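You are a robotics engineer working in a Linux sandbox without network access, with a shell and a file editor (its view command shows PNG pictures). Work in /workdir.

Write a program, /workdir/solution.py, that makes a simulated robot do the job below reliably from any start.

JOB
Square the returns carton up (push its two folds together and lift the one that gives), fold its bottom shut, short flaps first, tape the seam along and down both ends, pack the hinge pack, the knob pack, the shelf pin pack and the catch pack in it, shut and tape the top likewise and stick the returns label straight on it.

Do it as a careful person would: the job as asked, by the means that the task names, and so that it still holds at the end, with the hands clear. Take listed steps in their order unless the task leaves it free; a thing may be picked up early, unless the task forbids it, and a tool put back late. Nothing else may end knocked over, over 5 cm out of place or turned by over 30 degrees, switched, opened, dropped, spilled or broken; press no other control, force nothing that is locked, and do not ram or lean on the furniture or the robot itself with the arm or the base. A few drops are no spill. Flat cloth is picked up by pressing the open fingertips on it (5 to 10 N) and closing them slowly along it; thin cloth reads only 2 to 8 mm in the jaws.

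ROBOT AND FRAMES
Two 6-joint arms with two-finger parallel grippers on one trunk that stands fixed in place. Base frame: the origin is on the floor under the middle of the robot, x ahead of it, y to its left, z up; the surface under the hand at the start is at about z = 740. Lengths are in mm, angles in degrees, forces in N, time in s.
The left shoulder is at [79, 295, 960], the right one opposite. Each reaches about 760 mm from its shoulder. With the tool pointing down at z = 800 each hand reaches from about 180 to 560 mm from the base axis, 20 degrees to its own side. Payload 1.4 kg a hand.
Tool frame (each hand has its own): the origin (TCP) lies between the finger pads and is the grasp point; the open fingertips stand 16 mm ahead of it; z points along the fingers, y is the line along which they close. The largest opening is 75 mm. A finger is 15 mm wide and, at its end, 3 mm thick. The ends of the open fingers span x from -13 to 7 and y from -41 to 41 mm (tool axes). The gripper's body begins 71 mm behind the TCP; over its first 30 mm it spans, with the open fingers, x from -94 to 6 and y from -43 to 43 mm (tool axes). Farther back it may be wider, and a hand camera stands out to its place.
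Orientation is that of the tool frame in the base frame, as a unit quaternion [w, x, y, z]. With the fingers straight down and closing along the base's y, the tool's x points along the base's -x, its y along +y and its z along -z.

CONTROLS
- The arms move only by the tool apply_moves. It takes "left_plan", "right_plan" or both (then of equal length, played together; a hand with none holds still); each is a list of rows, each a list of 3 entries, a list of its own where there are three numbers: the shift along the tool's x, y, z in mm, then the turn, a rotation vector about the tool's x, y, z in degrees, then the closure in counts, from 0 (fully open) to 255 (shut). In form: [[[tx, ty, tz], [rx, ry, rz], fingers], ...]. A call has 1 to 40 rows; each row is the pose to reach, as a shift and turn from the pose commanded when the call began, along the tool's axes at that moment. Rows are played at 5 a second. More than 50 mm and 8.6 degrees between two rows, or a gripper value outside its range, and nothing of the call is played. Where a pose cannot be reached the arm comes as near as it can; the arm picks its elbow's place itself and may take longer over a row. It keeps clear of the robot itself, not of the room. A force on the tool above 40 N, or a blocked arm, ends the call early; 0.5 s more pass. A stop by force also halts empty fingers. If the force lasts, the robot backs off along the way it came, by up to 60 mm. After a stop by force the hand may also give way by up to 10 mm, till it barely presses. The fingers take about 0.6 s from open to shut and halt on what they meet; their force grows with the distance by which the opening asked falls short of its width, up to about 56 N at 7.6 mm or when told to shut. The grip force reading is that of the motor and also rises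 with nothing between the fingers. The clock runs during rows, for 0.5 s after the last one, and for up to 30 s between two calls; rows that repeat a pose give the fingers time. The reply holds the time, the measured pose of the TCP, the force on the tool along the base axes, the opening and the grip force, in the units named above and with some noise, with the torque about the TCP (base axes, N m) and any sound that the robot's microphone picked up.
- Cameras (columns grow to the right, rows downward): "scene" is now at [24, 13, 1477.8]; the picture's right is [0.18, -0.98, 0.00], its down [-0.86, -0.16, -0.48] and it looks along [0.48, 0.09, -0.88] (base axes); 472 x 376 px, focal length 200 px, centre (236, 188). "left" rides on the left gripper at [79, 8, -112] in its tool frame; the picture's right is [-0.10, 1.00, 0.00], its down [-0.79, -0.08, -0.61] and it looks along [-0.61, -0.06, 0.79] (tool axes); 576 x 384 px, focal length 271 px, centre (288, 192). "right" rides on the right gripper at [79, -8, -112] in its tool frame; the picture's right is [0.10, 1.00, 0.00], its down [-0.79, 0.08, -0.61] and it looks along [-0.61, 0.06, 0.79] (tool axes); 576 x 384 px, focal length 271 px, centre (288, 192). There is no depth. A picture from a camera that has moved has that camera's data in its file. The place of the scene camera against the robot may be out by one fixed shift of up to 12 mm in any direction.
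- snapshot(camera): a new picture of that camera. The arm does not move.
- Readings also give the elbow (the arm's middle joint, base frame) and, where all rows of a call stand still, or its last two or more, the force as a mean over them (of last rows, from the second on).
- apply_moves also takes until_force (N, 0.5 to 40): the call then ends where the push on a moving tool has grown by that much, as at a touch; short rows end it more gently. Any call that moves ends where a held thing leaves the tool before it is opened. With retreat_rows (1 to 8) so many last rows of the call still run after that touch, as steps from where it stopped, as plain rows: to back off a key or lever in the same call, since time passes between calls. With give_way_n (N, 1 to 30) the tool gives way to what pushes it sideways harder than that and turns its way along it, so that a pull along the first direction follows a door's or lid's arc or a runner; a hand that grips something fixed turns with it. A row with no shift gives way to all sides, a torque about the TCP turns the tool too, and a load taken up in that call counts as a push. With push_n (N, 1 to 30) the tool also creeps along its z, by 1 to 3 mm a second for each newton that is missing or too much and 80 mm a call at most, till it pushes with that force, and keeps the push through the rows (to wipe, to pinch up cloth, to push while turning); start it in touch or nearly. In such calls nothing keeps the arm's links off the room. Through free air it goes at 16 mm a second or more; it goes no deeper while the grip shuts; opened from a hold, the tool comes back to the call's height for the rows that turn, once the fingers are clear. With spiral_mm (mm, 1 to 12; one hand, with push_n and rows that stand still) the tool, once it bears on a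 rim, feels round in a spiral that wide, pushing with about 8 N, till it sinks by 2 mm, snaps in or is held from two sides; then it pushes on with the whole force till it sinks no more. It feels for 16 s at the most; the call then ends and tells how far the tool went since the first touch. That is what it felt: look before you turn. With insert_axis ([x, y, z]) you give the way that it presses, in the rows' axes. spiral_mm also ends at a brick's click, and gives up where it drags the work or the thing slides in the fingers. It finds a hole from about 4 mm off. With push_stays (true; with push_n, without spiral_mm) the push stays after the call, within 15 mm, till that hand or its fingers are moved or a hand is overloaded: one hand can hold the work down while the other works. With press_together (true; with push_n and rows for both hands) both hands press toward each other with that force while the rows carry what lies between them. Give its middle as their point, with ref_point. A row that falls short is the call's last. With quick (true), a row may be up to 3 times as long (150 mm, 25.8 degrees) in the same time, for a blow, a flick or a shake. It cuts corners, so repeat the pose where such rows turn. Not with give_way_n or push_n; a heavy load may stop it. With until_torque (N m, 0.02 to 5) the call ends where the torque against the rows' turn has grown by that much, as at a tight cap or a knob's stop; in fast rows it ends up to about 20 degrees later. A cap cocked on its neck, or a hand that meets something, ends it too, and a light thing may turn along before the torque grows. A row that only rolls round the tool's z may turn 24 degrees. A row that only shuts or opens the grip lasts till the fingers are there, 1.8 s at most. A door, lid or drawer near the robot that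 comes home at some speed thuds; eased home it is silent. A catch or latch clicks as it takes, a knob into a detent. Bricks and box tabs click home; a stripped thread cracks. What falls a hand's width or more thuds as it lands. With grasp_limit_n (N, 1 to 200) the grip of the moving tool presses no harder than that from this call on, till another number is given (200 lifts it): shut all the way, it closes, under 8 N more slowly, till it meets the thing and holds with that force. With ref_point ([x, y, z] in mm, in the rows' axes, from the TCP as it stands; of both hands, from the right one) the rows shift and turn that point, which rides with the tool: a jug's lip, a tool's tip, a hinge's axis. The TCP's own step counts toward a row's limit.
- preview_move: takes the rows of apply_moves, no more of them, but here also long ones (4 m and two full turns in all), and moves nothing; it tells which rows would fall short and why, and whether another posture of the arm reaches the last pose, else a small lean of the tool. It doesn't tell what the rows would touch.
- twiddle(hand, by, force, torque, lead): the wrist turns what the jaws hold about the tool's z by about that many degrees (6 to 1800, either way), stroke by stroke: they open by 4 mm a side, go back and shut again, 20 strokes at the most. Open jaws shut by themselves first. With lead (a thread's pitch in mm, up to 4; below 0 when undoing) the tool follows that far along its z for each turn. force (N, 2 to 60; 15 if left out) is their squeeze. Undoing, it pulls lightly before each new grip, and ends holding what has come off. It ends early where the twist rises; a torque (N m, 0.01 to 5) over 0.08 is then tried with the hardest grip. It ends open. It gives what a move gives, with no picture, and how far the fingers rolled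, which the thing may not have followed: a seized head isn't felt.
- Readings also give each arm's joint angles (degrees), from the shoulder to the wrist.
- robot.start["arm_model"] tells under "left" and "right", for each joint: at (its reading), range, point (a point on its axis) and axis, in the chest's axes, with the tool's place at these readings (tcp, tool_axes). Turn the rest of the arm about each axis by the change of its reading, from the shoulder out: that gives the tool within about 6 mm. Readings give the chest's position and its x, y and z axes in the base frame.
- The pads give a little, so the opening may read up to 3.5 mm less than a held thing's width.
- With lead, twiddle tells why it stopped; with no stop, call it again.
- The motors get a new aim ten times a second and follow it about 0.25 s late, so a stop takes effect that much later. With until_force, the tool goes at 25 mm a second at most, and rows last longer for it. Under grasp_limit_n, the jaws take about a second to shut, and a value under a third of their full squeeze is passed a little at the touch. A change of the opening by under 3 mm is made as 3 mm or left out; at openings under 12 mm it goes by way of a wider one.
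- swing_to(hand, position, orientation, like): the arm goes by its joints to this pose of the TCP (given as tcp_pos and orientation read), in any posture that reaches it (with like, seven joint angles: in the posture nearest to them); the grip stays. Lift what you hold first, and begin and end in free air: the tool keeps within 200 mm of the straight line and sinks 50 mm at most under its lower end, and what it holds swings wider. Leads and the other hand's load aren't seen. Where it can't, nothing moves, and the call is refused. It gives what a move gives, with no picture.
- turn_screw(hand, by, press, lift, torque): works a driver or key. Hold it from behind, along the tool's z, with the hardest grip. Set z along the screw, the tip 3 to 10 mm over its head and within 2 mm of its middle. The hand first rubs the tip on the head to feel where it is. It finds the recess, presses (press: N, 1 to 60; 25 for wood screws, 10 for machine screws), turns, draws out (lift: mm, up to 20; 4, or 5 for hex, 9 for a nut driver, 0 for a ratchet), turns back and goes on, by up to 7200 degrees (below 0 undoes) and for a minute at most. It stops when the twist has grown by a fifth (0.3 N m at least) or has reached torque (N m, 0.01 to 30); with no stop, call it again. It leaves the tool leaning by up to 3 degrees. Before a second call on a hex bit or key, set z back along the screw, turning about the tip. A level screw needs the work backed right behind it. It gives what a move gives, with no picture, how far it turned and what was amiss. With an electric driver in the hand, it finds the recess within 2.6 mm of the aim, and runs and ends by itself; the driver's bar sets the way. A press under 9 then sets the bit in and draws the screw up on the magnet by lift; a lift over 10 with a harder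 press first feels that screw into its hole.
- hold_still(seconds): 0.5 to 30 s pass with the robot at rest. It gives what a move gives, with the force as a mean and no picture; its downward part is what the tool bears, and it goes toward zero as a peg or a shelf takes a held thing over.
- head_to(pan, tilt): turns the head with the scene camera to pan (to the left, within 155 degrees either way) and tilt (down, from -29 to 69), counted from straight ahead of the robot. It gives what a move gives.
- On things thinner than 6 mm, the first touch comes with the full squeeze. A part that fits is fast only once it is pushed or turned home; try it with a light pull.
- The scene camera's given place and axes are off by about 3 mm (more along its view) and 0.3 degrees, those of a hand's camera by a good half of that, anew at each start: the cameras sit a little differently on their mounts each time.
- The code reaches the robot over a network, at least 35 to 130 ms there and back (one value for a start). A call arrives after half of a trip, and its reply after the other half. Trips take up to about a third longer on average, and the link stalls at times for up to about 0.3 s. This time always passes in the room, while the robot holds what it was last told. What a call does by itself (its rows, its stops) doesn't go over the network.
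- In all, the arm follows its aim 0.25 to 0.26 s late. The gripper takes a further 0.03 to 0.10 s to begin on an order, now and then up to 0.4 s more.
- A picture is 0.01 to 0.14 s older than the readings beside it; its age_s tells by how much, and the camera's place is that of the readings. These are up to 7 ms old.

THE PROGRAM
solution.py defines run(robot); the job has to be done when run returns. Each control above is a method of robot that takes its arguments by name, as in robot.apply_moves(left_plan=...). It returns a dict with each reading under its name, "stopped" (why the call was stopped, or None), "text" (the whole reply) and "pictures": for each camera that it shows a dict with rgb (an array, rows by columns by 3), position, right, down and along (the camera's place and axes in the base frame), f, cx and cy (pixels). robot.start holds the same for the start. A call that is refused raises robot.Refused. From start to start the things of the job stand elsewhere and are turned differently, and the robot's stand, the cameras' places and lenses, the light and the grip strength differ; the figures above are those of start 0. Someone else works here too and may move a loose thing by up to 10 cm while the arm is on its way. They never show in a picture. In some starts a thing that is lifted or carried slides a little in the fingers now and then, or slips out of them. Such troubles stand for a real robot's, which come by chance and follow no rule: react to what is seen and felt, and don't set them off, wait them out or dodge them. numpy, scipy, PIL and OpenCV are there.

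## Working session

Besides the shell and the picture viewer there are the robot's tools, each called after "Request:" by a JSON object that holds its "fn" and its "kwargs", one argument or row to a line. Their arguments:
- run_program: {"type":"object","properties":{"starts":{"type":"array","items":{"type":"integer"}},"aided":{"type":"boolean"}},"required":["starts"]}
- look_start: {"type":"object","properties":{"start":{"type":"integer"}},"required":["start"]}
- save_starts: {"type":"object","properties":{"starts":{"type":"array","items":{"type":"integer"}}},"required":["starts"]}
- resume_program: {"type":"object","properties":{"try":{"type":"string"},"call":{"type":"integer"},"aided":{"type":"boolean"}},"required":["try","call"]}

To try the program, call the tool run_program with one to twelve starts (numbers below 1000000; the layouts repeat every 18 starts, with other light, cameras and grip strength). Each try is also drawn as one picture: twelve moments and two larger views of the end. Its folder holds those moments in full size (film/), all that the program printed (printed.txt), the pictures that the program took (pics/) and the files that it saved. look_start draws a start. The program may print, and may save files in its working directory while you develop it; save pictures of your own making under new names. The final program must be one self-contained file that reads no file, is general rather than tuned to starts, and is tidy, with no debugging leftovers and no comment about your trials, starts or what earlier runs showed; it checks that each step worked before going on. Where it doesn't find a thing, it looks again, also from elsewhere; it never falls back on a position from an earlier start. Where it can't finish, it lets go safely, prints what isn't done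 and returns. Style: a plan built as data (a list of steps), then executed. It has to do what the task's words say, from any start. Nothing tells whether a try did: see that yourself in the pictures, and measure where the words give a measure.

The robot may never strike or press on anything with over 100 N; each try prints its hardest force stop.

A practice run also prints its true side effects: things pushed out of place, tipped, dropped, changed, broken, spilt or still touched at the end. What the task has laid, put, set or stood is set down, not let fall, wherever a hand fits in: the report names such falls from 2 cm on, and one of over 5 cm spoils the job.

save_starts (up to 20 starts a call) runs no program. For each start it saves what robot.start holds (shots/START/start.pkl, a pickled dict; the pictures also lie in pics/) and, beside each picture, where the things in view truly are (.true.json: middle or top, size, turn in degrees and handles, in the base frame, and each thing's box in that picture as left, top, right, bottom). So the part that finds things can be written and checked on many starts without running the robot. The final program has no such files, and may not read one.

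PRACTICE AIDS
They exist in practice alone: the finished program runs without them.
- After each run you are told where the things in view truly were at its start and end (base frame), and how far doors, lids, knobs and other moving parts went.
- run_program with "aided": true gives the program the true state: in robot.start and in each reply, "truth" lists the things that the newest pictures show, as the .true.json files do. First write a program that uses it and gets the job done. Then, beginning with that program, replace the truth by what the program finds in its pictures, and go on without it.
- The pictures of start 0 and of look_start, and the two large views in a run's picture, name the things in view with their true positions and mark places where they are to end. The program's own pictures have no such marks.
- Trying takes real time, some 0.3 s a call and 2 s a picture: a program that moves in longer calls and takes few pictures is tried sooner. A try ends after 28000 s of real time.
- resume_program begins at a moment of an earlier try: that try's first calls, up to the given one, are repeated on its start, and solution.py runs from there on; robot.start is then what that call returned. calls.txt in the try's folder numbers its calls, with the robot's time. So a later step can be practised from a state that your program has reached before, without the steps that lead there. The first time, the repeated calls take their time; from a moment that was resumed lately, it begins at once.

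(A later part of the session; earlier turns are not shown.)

Request:
{"fn": "run_program", "kwargs": {
  "starts": [19,21,28,31,34,20,22,24],
  "aided": true
}}

```text
start 19: the program ran to its end; ended at 1657 s after 860 calls; force stops 0; side effects: rc gun is still touched; picture: runs/099_start19/film.png
truly, at the start (base frame, mm): returns carton middle [297.0, -224.0, 742.0], turned -53.0 degrees; hinge pack middle [470.0, 201.0, 760.0], turned -104.0 degrees; returns carton inside top [259.0, -252.0, 823.0], turned -53.0 degrees; knob pack middle [254.0, 265.0, 759.0], turned -139.0 degrees; shelf pin pack middle [241.0, 73.0, 755.0], turned -28.0 degrees; catch pack middle [359.0, 131.0, 757.0], turned 85.0 degrees; returns label middle [464.0, 65.0, 815.0], turned -94.0 degrees; returns carton left wall middle [279.0, -200.0, 748.0], turned to 2.0 degrees (shut 90.0, open 0.0); returns carton left top flap middle [351.0, -146.0, 748.0], turned to 0.0 degrees (shut 90.0, open 0.0); returns carton front top flap middle [372.0, -168.0, 742.0], turned to 0.0 degrees (shut 90.0, open 0.0); returns carton left bottom flap middle [207.0, -254.0, 748.0], turned to 0.0 degrees (shut 90.0, open 0.0); returns carton front bottom flap middle [222.0, -280.0, 742.0], turned to 0.0 degrees (shut 90.0, open 0.0); returns carton back wall middle [392.0, -353.0, 751.0], turned to 178.0 degrees (shut 90.0, open 0.0); returns carton back top flap middle [468.0, -296.0, 751.0], turned to 0.0 degrees (shut 90.0, open 0.0); returns carton back bottom flap middle [317.0, -409.0, 751.0], turned to 0.0 degrees (shut 90.0, open 0.0); label feeder middle [490.0, 63.0, 777.0], turned -94.0 degrees
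truly, at the end (base frame, mm): returns carton middle [519.0, -143.0, 795.0], turned -109.0 degrees; returns label middle [464.0, 65.0, 815.0], turned -94.0 degrees; red tape gun middle [491.0, 55.0, 930.0], turned -110.0 degrees; returns carton back top flap middle [403.0, -102.0, 848.0], turned to 90.1 degrees (shut 90.0, open 0.0); label feeder middle [490.0, 63.0, 777.0], turned -94.0 degrees; returns carton front top flap middle [480.0, -129.0, 848.0], turned to 90.2 degrees (shut 90.0, open 0.0); returns carton left top flap middle [465.0, -49.0, 844.0], turned to 89.9 degrees (shut 90.0, open 0.0); returns carton back wall middle [364.0, -89.0, 795.0], turned to 90.3 degrees (shut 90.0, open 0.0); carton leaflet middle [685.0, -330.0, 873.0], turned -95.0 degrees
truly, parts that move: returns carton left wall turns from 90 (shut) to 0 (open) degrees: 2 at the start, 2 to 135 on the way, 89.7 at the end; returns carton left top flap turns from 90 (shut) to 0 (open) degrees: 0 at the start, -1 to 135.7 on the way, 89.9 at the end; returns carton front top flap turns from 90 (shut) to 0 (open) degrees: 0 at the start, -1.2 to 90.3 on the way, 90.2 at the end; returns carton left bottom flap turns from 90 (shut) to 0 (open) degrees: 0 at the start, -1.5 to 146.6 on the way, 89.8 at the end; returns carton front bottom flap turns from 90 (shut) to 0 (open) degrees: 0 at the start, -8.8 to 90.3 on the way, 90.1 at the end; returns carton back wall turns from 90 (shut) to 0 (open) degrees: 178 at the start, 45 to 178 on the way, 90.3 at the end; returns carton back top flap turns from 90 (shut) to 0 (open) degrees: 0 at the start, -0.2 to 90.3 on the way, 90.1 at the end; returns carton back bottom flap turns from 90 (shut) to 0 (open) degrees: 0 at the start, -20.6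 to 90.3 on the way, 90 at the end

start 21: the program ran to its end; ended at 662 s after 378 calls; force stops 0; side effects: none; picture: runs/099_start21/film.png
truly, at the start (base frame, mm): returns carton middle [341.0, -226.0, 742.0], turned -96.0 degrees; hinge pack middle [286.0, -1.0, 760.0], turned -114.0 degrees; returns carton inside top [294.0, -221.0, 823.0], turned -96.0 degrees; knob pack middle [285.0, 108.0, 759.0], turned -19.0 degrees; shelf pin pack middle [421.0, -38.0, 755.0], turned 47.0 degrees; catch pack middle [370.0, 232.0, 757.0], turned 30.0 degrees; returns label middle [526.0, 141.0, 815.0], turned -126.0 degrees; returns carton left bottom flap middle [255.0, -187.0, 748.0], turned to 0.0 degrees (shut 90.0, open 0.0); returns carton left wall middle [344.0, -196.0, 748.0], turned to 2.0 degrees (shut 90.0, open 0.0); returns carton front bottom flap middle [248.0, -217.0, 742.0], turned to 0.0 degrees (shut 90.0, open 0.0); returns carton left top flap middle [434.0, -205.0, 748.0], turned to 0.0 degrees (shut 90.0, open 0.0); returns carton front top flap middle [434.0, -236.0, 742.0], turned to 0.0 degrees (shut 90.0, open 0.0); returns carton back bottom flap middle [232.0, -376.0, 751.0], turned to 0.0 degrees (shut 90.0, open 0.0); returns carton back wall middle [325.0, -385.0, 751.0], turned to 178.0 degrees (shut 90.0, open 0.0); label feeder middle [547.0, 126.0, 777.0], turned -126.0 degrees; returns carton back top flap middle [418.0, -395.0, 751.0], turned to 0.0 degrees (shut 90.0, open 0.0)
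truly, at the end (base frame, mm): returns carton middle [348.0, 131.0, 874.0], turned -138.0 degrees; returns carton front bottom flap middle [369.0, 107.0, 952.0], turned to 52.6 degrees (shut 90.0, open 0.0)
truly, parts that move: returns carton left bottom flap turns from 90 (shut) to 0 (open) degrees: 0 at the start, -1.5 to 132.8 on the way, 88.6 at the end; returns carton left wall turns from 90 (shut) to 0 (open) degrees: 2 at the start, 2 to 135 on the way, 88.4 at the end; returns carton front bottom flap turns from 90 (shut) to 0 (open) degrees: 0 at the start, -15.6 to 90.3 on the way, 52.6 at the end; returns carton left top flap turns from 90 (shut) to 0 (open) degrees: 0 at the start, 0 to 1.3 on the way, 0.8 at the end; returns carton front top flap turns from 90 (shut) to 0 (open) degrees: 0 at the start, -8.9 to 2.3 on the way, 2 at the end; returns carton back bottom flap turns from 90 (shut) to 0 (open) degrees: 0 at the start, -19.5 to 90.3 on the way, 42.5 at the end; returns carton back wall turns from 90 (shut) to 0 (open) degrees: 178 at the start, 45 to 178 on the way, 91.6 at the end; returns carton back top flap turns from 90 (shut) to 0 (open) degrees: 0 at the start, -0.6 to 5.4 on the way, 1.7 at the end

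start 28: the program ran to its end; ended at 753 s after 436 calls; force stops 0; side effects: none; picture: runs/099_start28/film.png
truly, at the start (base frame, mm): returns carton middle [330.0, -20.0, 742.0], turned -90.0 degrees; hinge pack middle [223.0, 143.0, 760.0], turned -3.0 degrees; returns carton inside top [283.0, -20.0, 823.0], turned -90.0 degrees; knob pack middle [196.0, 262.0, 759.0], turned 83.0 degrees; shelf pin pack middle [373.0, 201.0, 755.0], turned -99.0 degrees; catch pack middle [342.0, 317.0, 757.0], turned 166.0 degrees; returns label middle [460.0, 220.0, 815.0], turned -90.0 degrees; returns carton left bottom flap middle [240.0, 10.0, 748.0], turned to 0.0 degrees (shut 90.0, open 0.0); returns carton front bottom flap middle [236.0, -20.0, 742.0], turned to 0.0 degrees (shut 90.0, open 0.0); returns carton left wall middle [330.0, 10.0, 748.0], turned to 2.0 degrees (shut 90.0, open 0.0); returns carton back bottom flap middle [236.0, -180.0, 751.0], turned to 0.0 degrees (shut 90.0, open 0.0); returns carton back wall middle [330.0, -180.0, 751.0], turned to 178.0 degrees (shut 90.0, open 0.0); returns carton left top flap middle [420.0, 10.0, 748.0], turned to 0.0 degrees (shut 90.0, open 0.0); returns carton front top flap middle [424.0, -20.0, 742.0], turned to 0.0 degrees (shut 90.0, open 0.0); label feeder middle [486.0, 220.0, 777.0], turned -90.0 degrees; returns carton back top flap middle [424.0, -180.0, 751.0], turned to 0.0 degrees (shut 90.0, open 0.0)
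truly, at the end (base frame, mm): knob pack middle [196.0, 262.0, 759.0], turned 83.0 degrees; shelf pin pack middle [373.0, 201.0, 755.0], turned -99.0 degrees; catch pack middle [342.0, 317.0, 757.0], turned 166.0 degrees; returns label middle [460.0, 220.0, 815.0], turned -90.0 degrees
truly, parts that move: returns carton left bottom flap turns from 90 (shut) to 0 (open) degrees: 0 at the start, -1.1 to 144.9 on the way, 89.9 at the end; returns carton front bottom flap turns from 90 (shut) to 0 (open) degrees: 0 at the start, -10.1 to 90.3 on the way, 90.2 at the end; returns carton left wall turns from 90 (shut) to 0 (open) degrees: 2 at the start, 2 to 135 on the way, 89.2 at the end; returns carton back bottom flap turns from 90 (shut) to 0 (open) degrees: 0 at the start, -20.3 to 90.3 on the way, 90.2 at the end; returns carton back wall turns from 90 (shut) to 0 (open) degrees: 178 at the start, 45 to 178 on the way, 90.8 at the end; returns carton left top flap turns from 90 (shut) to 0 (open) degrees: 0 at the start, 0 to 0 on the way, -0 at the end; returns carton front top flap turns from 90 (shut) to 0 (open) degrees: 0 at the start, -2.4 to 2.5 on the way, -0.3 at the end; returns carton back top flap turns from 90 (shut) to 0 (open) degrees: 0 at the start, -0.1 to 4.5 on the way, 1 at the end

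start 31: the program ran to its end; ended at 663 s after 285 calls; force stops 0; side effects: none; picture: runs/099_start31/film.png
truly, at the start (base frame, mm): returns carton middle [327.0, -31.0, 742.0], turned -2.0 degrees; hinge pack middle [272.0, 242.0, 760.0], turned -152.0 degrees; returns carton inside top [325.0, -78.0, 823.0], turned -2.0 degrees; knob pack middle [445.0, 404.0, 759.0], turned -2.0 degrees; shelf pin pack middle [399.0, 165.0, 755.0], turned -36.0 degrees; catch pack middle [264.0, 356.0, 757.0], turned 121.0 degrees; returns label middle [530.0, 177.0, 815.0], turned -79.0 degrees; returns carton left wall middle [297.0, -30.0, 748.0], turned to 2.0 degrees (shut 90.0, open 0.0); returns carton left bottom flap middle [294.0, -120.0, 748.0], turned to 0.0 degrees (shut 90.0, open 0.0); returns carton front bottom flap middle [324.0, -125.0, 742.0], turned to 0.0 degrees (shut 90.0, open 0.0); returns carton left top flap middle [299.0, 60.0, 748.0], turned to 0.0 degrees (shut 90.0, open 0.0); returns carton front top flap middle [330.0, 63.0, 742.0], turned to 0.0 degrees (shut 90.0, open 0.0); returns carton back wall middle [486.0, -36.0, 751.0], turned to 178.0 degrees (shut 90.0, open 0.0); label feeder middle [555.0, 182.0, 777.0], turned -79.0 degrees; returns carton back bottom flap middle [483.0, -130.0, 751.0], turned to 0.0 degrees (shut 90.0, open 0.0); returns carton back top flap middle [489.0, 58.0, 751.0], turned to 0.0 degrees (shut 90.0, open 0.0)
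truly, at the end (base frame, mm): returns carton middle [415.0, -97.0, 742.0], turned -97.0 degrees; shelf pin pack middle [453.0, 154.0, 755.0], turned -33.0 degrees; returns label middle [530.0, 177.0, 815.0], turned -79.0 degrees
truly, parts that move: returns carton left wall turns from 90 (shut) to 0 (open) degrees: 2 at the start, 2 to 2 on the way, 2 at the end; returns carton left bottom flap turns from 90 (shut) to 0 (open) degrees: 0 at the start, 0 to 0.9 on the way, 0.3 at the end; returns carton front bottom flap turns from 90 (shut) to 0 (open) degrees: 0 at the start, -0.5 to 0.1 on the way, 0 at the end; returns carton left top flap turns from 90 (shut) to 0 (open) degrees: 0 at the start, 0 to 4.5 on the way, 0.3 at the end; returns carton front top flap turns from 90 (shut) to 0 (open) degrees: 0 at the start, -4.3 to 0 on the way, 0 at the end; returns carton back wall turns from 90 (shut) to 0 (open) degrees: 178 at the start, 178 to 178 on the way, 178 at the end; returns carton back bottom flap turns from 90 (shut) to 0 (open) degrees: 0 at the start, 0 to 0.9 on the way, 0.4 at the end; returns carton back top flap turns from 90 (shut) to 0 (open) degrees: 0 at the start, -1.3 to 0.4 on the way, -0.9 at the end

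start 34: the program ran to its end; ended at 1055 s after 585 calls; force stops 0; side effects: none; picture: runs/099_start34/film.png
truly, at the start (base frame, mm): returns carton middle [315.0, -151.0, 742.0], turned -85.0 degrees; hinge pack middle [273.0, 34.0, 760.0], turned -104.0 degrees; returns carton inside top [268.0, -155.0, 823.0], turned -85.0 degrees; knob pack middle [232.0, 146.0, 759.0], turned 123.0 degrees; shelf pin pack middle [317.0, 260.0, 755.0], turned 162.0 degrees; catch pack middle [385.0, 91.0, 757.0], turned -91.0 degrees; returns label middle [479.0, 83.0, 815.0], turned -97.0 degrees; returns carton left wall middle [313.0, -121.0, 748.0], turned to 2.0 degrees (shut 90.0, open 0.0); label feeder middle [505.0, 79.0, 777.0], turned -97.0 degrees; returns carton left bottom flap middle [223.0, -128.0, 748.0], turned to 0.0 degrees (shut 90.0, open 0.0); returns carton front bottom flap middle [222.0, -159.0, 742.0], turned to 0.0 degrees (shut 90.0, open 0.0); returns carton left top flap middle [403.0, -113.0, 748.0], turned to 0.0 degrees (shut 90.0, open 0.0); returns carton front top flap middle [409.0, -143.0, 742.0], turned to 0.0 degrees (shut 90.0, open 0.0); returns carton back wall middle [329.0, -310.0, 751.0], turned to 178.0 degrees (shut 90.0, open 0.0); returns carton back bottom flap middle [235.0, -318.0, 751.0], turned to 0.0 degrees (shut 90.0, open 0.0); returns carton back top flap middle [422.0, -302.0, 751.0], turned to 0.0 degrees (shut 90.0, open 0.0)
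truly, at the end (base frame, mm): shelf pin pack middle [354.0, -280.0, 762.0], turned 89.0 degrees; catch pack middle [385.0, 91.0, 757.0], turned -91.0 degrees; returns label middle [479.0, 83.0, 815.0], turned -97.0 degrees; returns carton back top flap middle [297.0, -229.0, 889.0], turned to 1.2 degrees (shut 90.0, open 0.0); returns carton right top flap middle [378.0, -336.0, 885.0], turned to 5.0 degrees (shut 90.0, open 0.0)
truly, parts that move: returns carton left wall turns from 90 (shut) to 0 (open) degrees: 2 at the start, 2 to 135 on the way, 88.8 at the end; returns carton left bottom flap turns from 90 (shut) to 0 (open) degrees: 0 at the start, -2.4 to 146.1 on the way, 89.9 at the end; returns carton front bottom flap turns from 90 (shut) to 0 (open) degrees: 0 at the start, -8.6 to 90.3 on the way, 90.2 at the end; returns carton left top flap turns from 90 (shut) to 0 (open) degrees: 0 at the start, -0.9 to 3.8 on the way, -0.9 at the end; returns carton front top flap turns from 90 (shut) to 0 (open) degrees: 0 at the start, -1.4 to 1.4 on the way, -0 at the end; returns carton back wall turns from 90 (shut) to 0 (open) degrees: 178 at the start, 45 to 178 on the way, 91.2 at the end; returns carton back bottom flap turns from 90 (shut) to 0 (open) degrees: 0 at the start, -20.2 to 90.3 on the way, 90.2 at the end; returns carton back top flap turns from 90 (shut) to 0 (open) degrees: 0 at the start, -0.2 to 3.3 on the way, 1.2 at the end

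start 20: the program ran to its end; ended at 1142 s after 730 calls; force stops 0; side effects: none; picture: runs/099_start20/film.png
truly, at the start (base frame, mm): returns carton middle [317.0, -121.0, 742.0], turned -78.0 degrees; hinge pack middle [292.0, 101.0, 760.0], turned 43.0 degrees; returns carton inside top [271.0, -131.0, 823.0], turned -78.0 degrees; knob pack middle [449.0, 262.0, 759.0], turned 63.0 degrees; shelf pin pack middle [414.0, 52.0, 755.0], turned 5.0 degrees; catch pack middle [286.0, 283.0, 757.0], turned -163.0 degrees; returns label middle [544.0, 117.0, 815.0], turned -101.0 degrees; returns carton left wall middle [311.0, -92.0, 748.0], turned to 2.0 degrees (shut 90.0, open 0.0); returns carton left top flap middle [399.0, -73.0, 748.0], turned to 0.0 degrees (shut 90.0, open 0.0); returns carton left bottom flap middle [223.0, -111.0, 748.0], turned to 0.0 degrees (shut 90.0, open 0.0); returns carton front top flap middle [409.0, -102.0, 742.0], turned to 0.0 degrees (shut 90.0, open 0.0); returns carton front bottom flap middle [226.0, -141.0, 742.0], turned to 0.0 degrees (shut 90.0, open 0.0); returns carton back wall middle [351.0, -278.0, 751.0], turned to 178.0 degrees (shut 90.0, open 0.0); returns carton back top flap middle [443.0, -258.0, 751.0], turned to 0.0 degrees (shut 90.0, open 0.0); returns carton back bottom flap middle [259.0, -298.0, 751.0], turned to 0.0 degrees (shut 90.0, open 0.0); label feeder middle [570.0, 112.0, 777.0], turned -101.0 degrees
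truly, at the end (base frame, mm): returns carton middle [371.0, -119.0, 742.0], turned -87.0 degrees; hinge pack middle [292.0, 101.0, 760.0], turned 43.0 degrees; shelf pin pack middle [414.0, 52.0, 755.0], turned 5.0 degrees
truly, parts that move: returns carton left wall turns from 90 (shut) to 0 (open) degrees: 2 at the start, 2 to 2 on the way, 2 at the end; returns carton left top flap turns from 90 (shut) to 0 (open) degrees: 0 at the start, 0 to 0.4 on the way, 0.3 at the end; returns carton left bottom flap turns from 90 (shut) to 0 (open) degrees: 0 at the start, 0 to 0 on the way, 0 at the end; returns carton front top flap turns from 90 (shut) to 0 (open) degrees: 0 at the start, 0 to 0 on the way, 0 at the end; returns carton front bottom flap turns from 90 (shut) to 0 (open) degrees: 0 at the start, 0 to 0 on the way, 0 at the end; returns carton back wall turns from 90 (shut) to 0 (open) degrees: 178 at the start, 178 to 178 on the way, 178 at the end; returns carton back top flap turns from 90 (shut) to 0 (open) degrees: 0 at the start, 0 to 0 on the way, 0 at the end; returns carton back bottom flap turns from 90 (shut) to 0 (open) degrees: 0 at the start, 0 to 0 on the way, 0 at the end

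start 22: the program ran to its end; ended at 1326 s after 709 calls; force stops 0; side effects: none; picture: runs/099_start22/film.png
truly, at the start (base frame, mm): hinge pack middle [397.0, 83.0, 760.0], turned 61.0 degrees; returns carton inside top [479.0, -106.0, 823.0], turned -93.0 degrees; knob pack middle [472.0, 331.0, 759.0], turned -10.0 degrees; shelf pin pack middle [349.0, 289.0, 755.0], turned 90.0 degrees; catch pack middle [453.0, 193.0, 757.0], turned -103.0 degrees; returns label middle [582.0, 180.0, 815.0], turned -66.0 degrees; returns carton left bottom flap middle [437.0, -74.0, 748.0], turned to 0.0 degrees (shut 90.0, open 0.0); returns carton front bottom flap middle [432.0, -104.0, 742.0], turned to 0.0 degrees (shut 90.0, open 0.0); returns carton back bottom flap middle [424.0, -264.0, 751.0], turned to 0.0 degrees (shut 90.0, open 0.0); returns carton left wall middle [527.0, -79.0, 748.0], turned to 2.0 degrees (shut 90.0, open 0.0); returns carton back wall middle [517.0, -269.0, 751.0], turned to 178.0 degrees (shut 90.0, open 0.0); returns carton left top flap middle [617.0, -83.0, 748.0], turned to 0.0 degrees (shut 90.0, open 0.0); returns carton front top flap middle [619.0, -114.0, 742.0], turned to 0.0 degrees (shut 90.0, open 0.0); label feeder middle [606.0, 191.0, 777.0], turned -66.0 degrees; returns carton back top flap middle [611.0, -273.0, 751.0], turned to 0.0 degrees (shut 90.0, open 0.0)
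truly, at the end (base frame, mm): returns carton middle [537.0, -210.0, 795.0], turned -94.0 degrees; returns label middle [412.0, -198.0, 850.0], turned 176.0 degrees
truly, parts that move: returns carton left bottom flap turns from 90 (shut) to 0 (open) degrees: 0 at the start, -1.5 to 134.1 on the way, 89.8 at the end; returns carton front bottom flap turns from 90 (shut) to 0 (open) degrees: 0 at the start, -9 to 90.3 on the way, 90 at the end; returns carton back bottom flap turns from 90 (shut) to 0 (open) degrees: 0 at the start, -20.4 to 90.3 on the way, 90 at the end; returns carton left wall turns from 90 (shut) to 0 (open) degrees: 2 at the start, 2 to 135 on the way, 89.6 at the end; returns carton back wall turns from 90 (shut) to 0 (open) degrees: 178 at the start, 45 to 178 on the way, 90.4 at the end; returns carton left top flap turns from 90 (shut) to 0 (open) degrees: 0 at the start, -0.4 to 135.6 on the way, 90 at the end; returns carton front top flap turns from 90 (shut) to 0 (open) degrees: 0 at the start, -1.4 to 90.3 on the way, 90.2 at the end; returns carton back top flap turns from 90 (shut) to 0 (open) degrees: 0 at the start, -1.1 to 90.3 on the way, 90.3 at the end

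start 24: the program ran to its end; ended at 626 s after 333 calls; force stops 0; side effects: none; picture: runs/099_start24/film.png
truly, at the start (base frame, mm): hinge pack middle [350.0, 113.0, 760.0], turned 22.0 degrees; returns carton inside top [433.0, -120.0, 823.0], turned -90.0 degrees; knob pack middle [336.0, 259.0, 759.0], turned -128.0 degrees; shelf pin pack middle [513.0, 59.0, 755.0], turned 170.0 degrees; catch pack middle [483.0, 151.0, 757.0], turned -178.0 degrees; returns label middle [610.0, 120.0, 815.0], turned -90.0 degrees; returns carton left bottom flap middle [390.0, -90.0, 748.0], turned to 0.0 degrees (shut 90.0, open 0.0); returns carton front bottom flap middle [386.0, -120.0, 742.0], turned to 0.0 degrees (shut 90.0, open 0.0); returns carton back bottom flap middle [386.0, -280.0, 751.0], turned to 0.0 degrees (shut 90.0, open 0.0); returns carton left wall middle [480.0, -90.0, 748.0], turned to 2.0 degrees (shut 90.0, open 0.0); returns carton back wall middle [480.0, -280.0, 751.0], turned to 178.0 degrees (shut 90.0, open 0.0); returns carton left top flap middle [570.0, -90.0, 748.0], turned to 0.0 degrees (shut 90.0, open 0.0); returns carton front top flap middle [574.0, -120.0, 742.0], turned to 0.0 degrees (shut 90.0, open 0.0); returns carton back top flap middle [574.0, -280.0, 751.0], turned to 0.0 degrees (shut 90.0, open 0.0); label feeder middle [636.0, 120.0, 777.0], turned -90.0 degrees
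truly, at the end (base frame, mm): returns carton middle [608.0, -189.0, 905.0], turned -96.0 degrees
truly, parts that move: returns carton left bottom flap turns from 90 (shut) to 0 (open) degrees: 0 at the start, -1.9 to 134 on the way, 90 at the end; returns carton front bottom flap turns from 90 (shut) to 0 (open) degrees: 0 at the start, -10.9 to 90.3 on the way, 90.2 at the end; returns carton back bottom flap turns from 90 (shut) to 0 (open) degrees: 0 at the start, -19.2 to 90.3 on the way, 90.2 at the end; returns carton left wall turns from 90 (shut) to 0 (open) degrees: 2 at the start, 2 to 135 on the way, 89.5 at the end; returns carton back wall turns from 90 (shut) to 0 (open) degrees: 178 at the start, 45 to 178 on the way, 90.5 at the end; returns carton left top flap turns from 90 (shut) to 0 (open) degrees: 0 at the start, 0 to 16.9 on the way, 3.7 at the end; returns carton front top flap turns from 90 (shut) to 0 (open) degrees: 0 at the start, -2.7 to 1.3 on the way, 0.4 at the end; returns carton back top flap turns from 90 (shut) to 0 (open) degrees: 0 at the start, 0 to 3.6 on the way, 0.8 at the end
```

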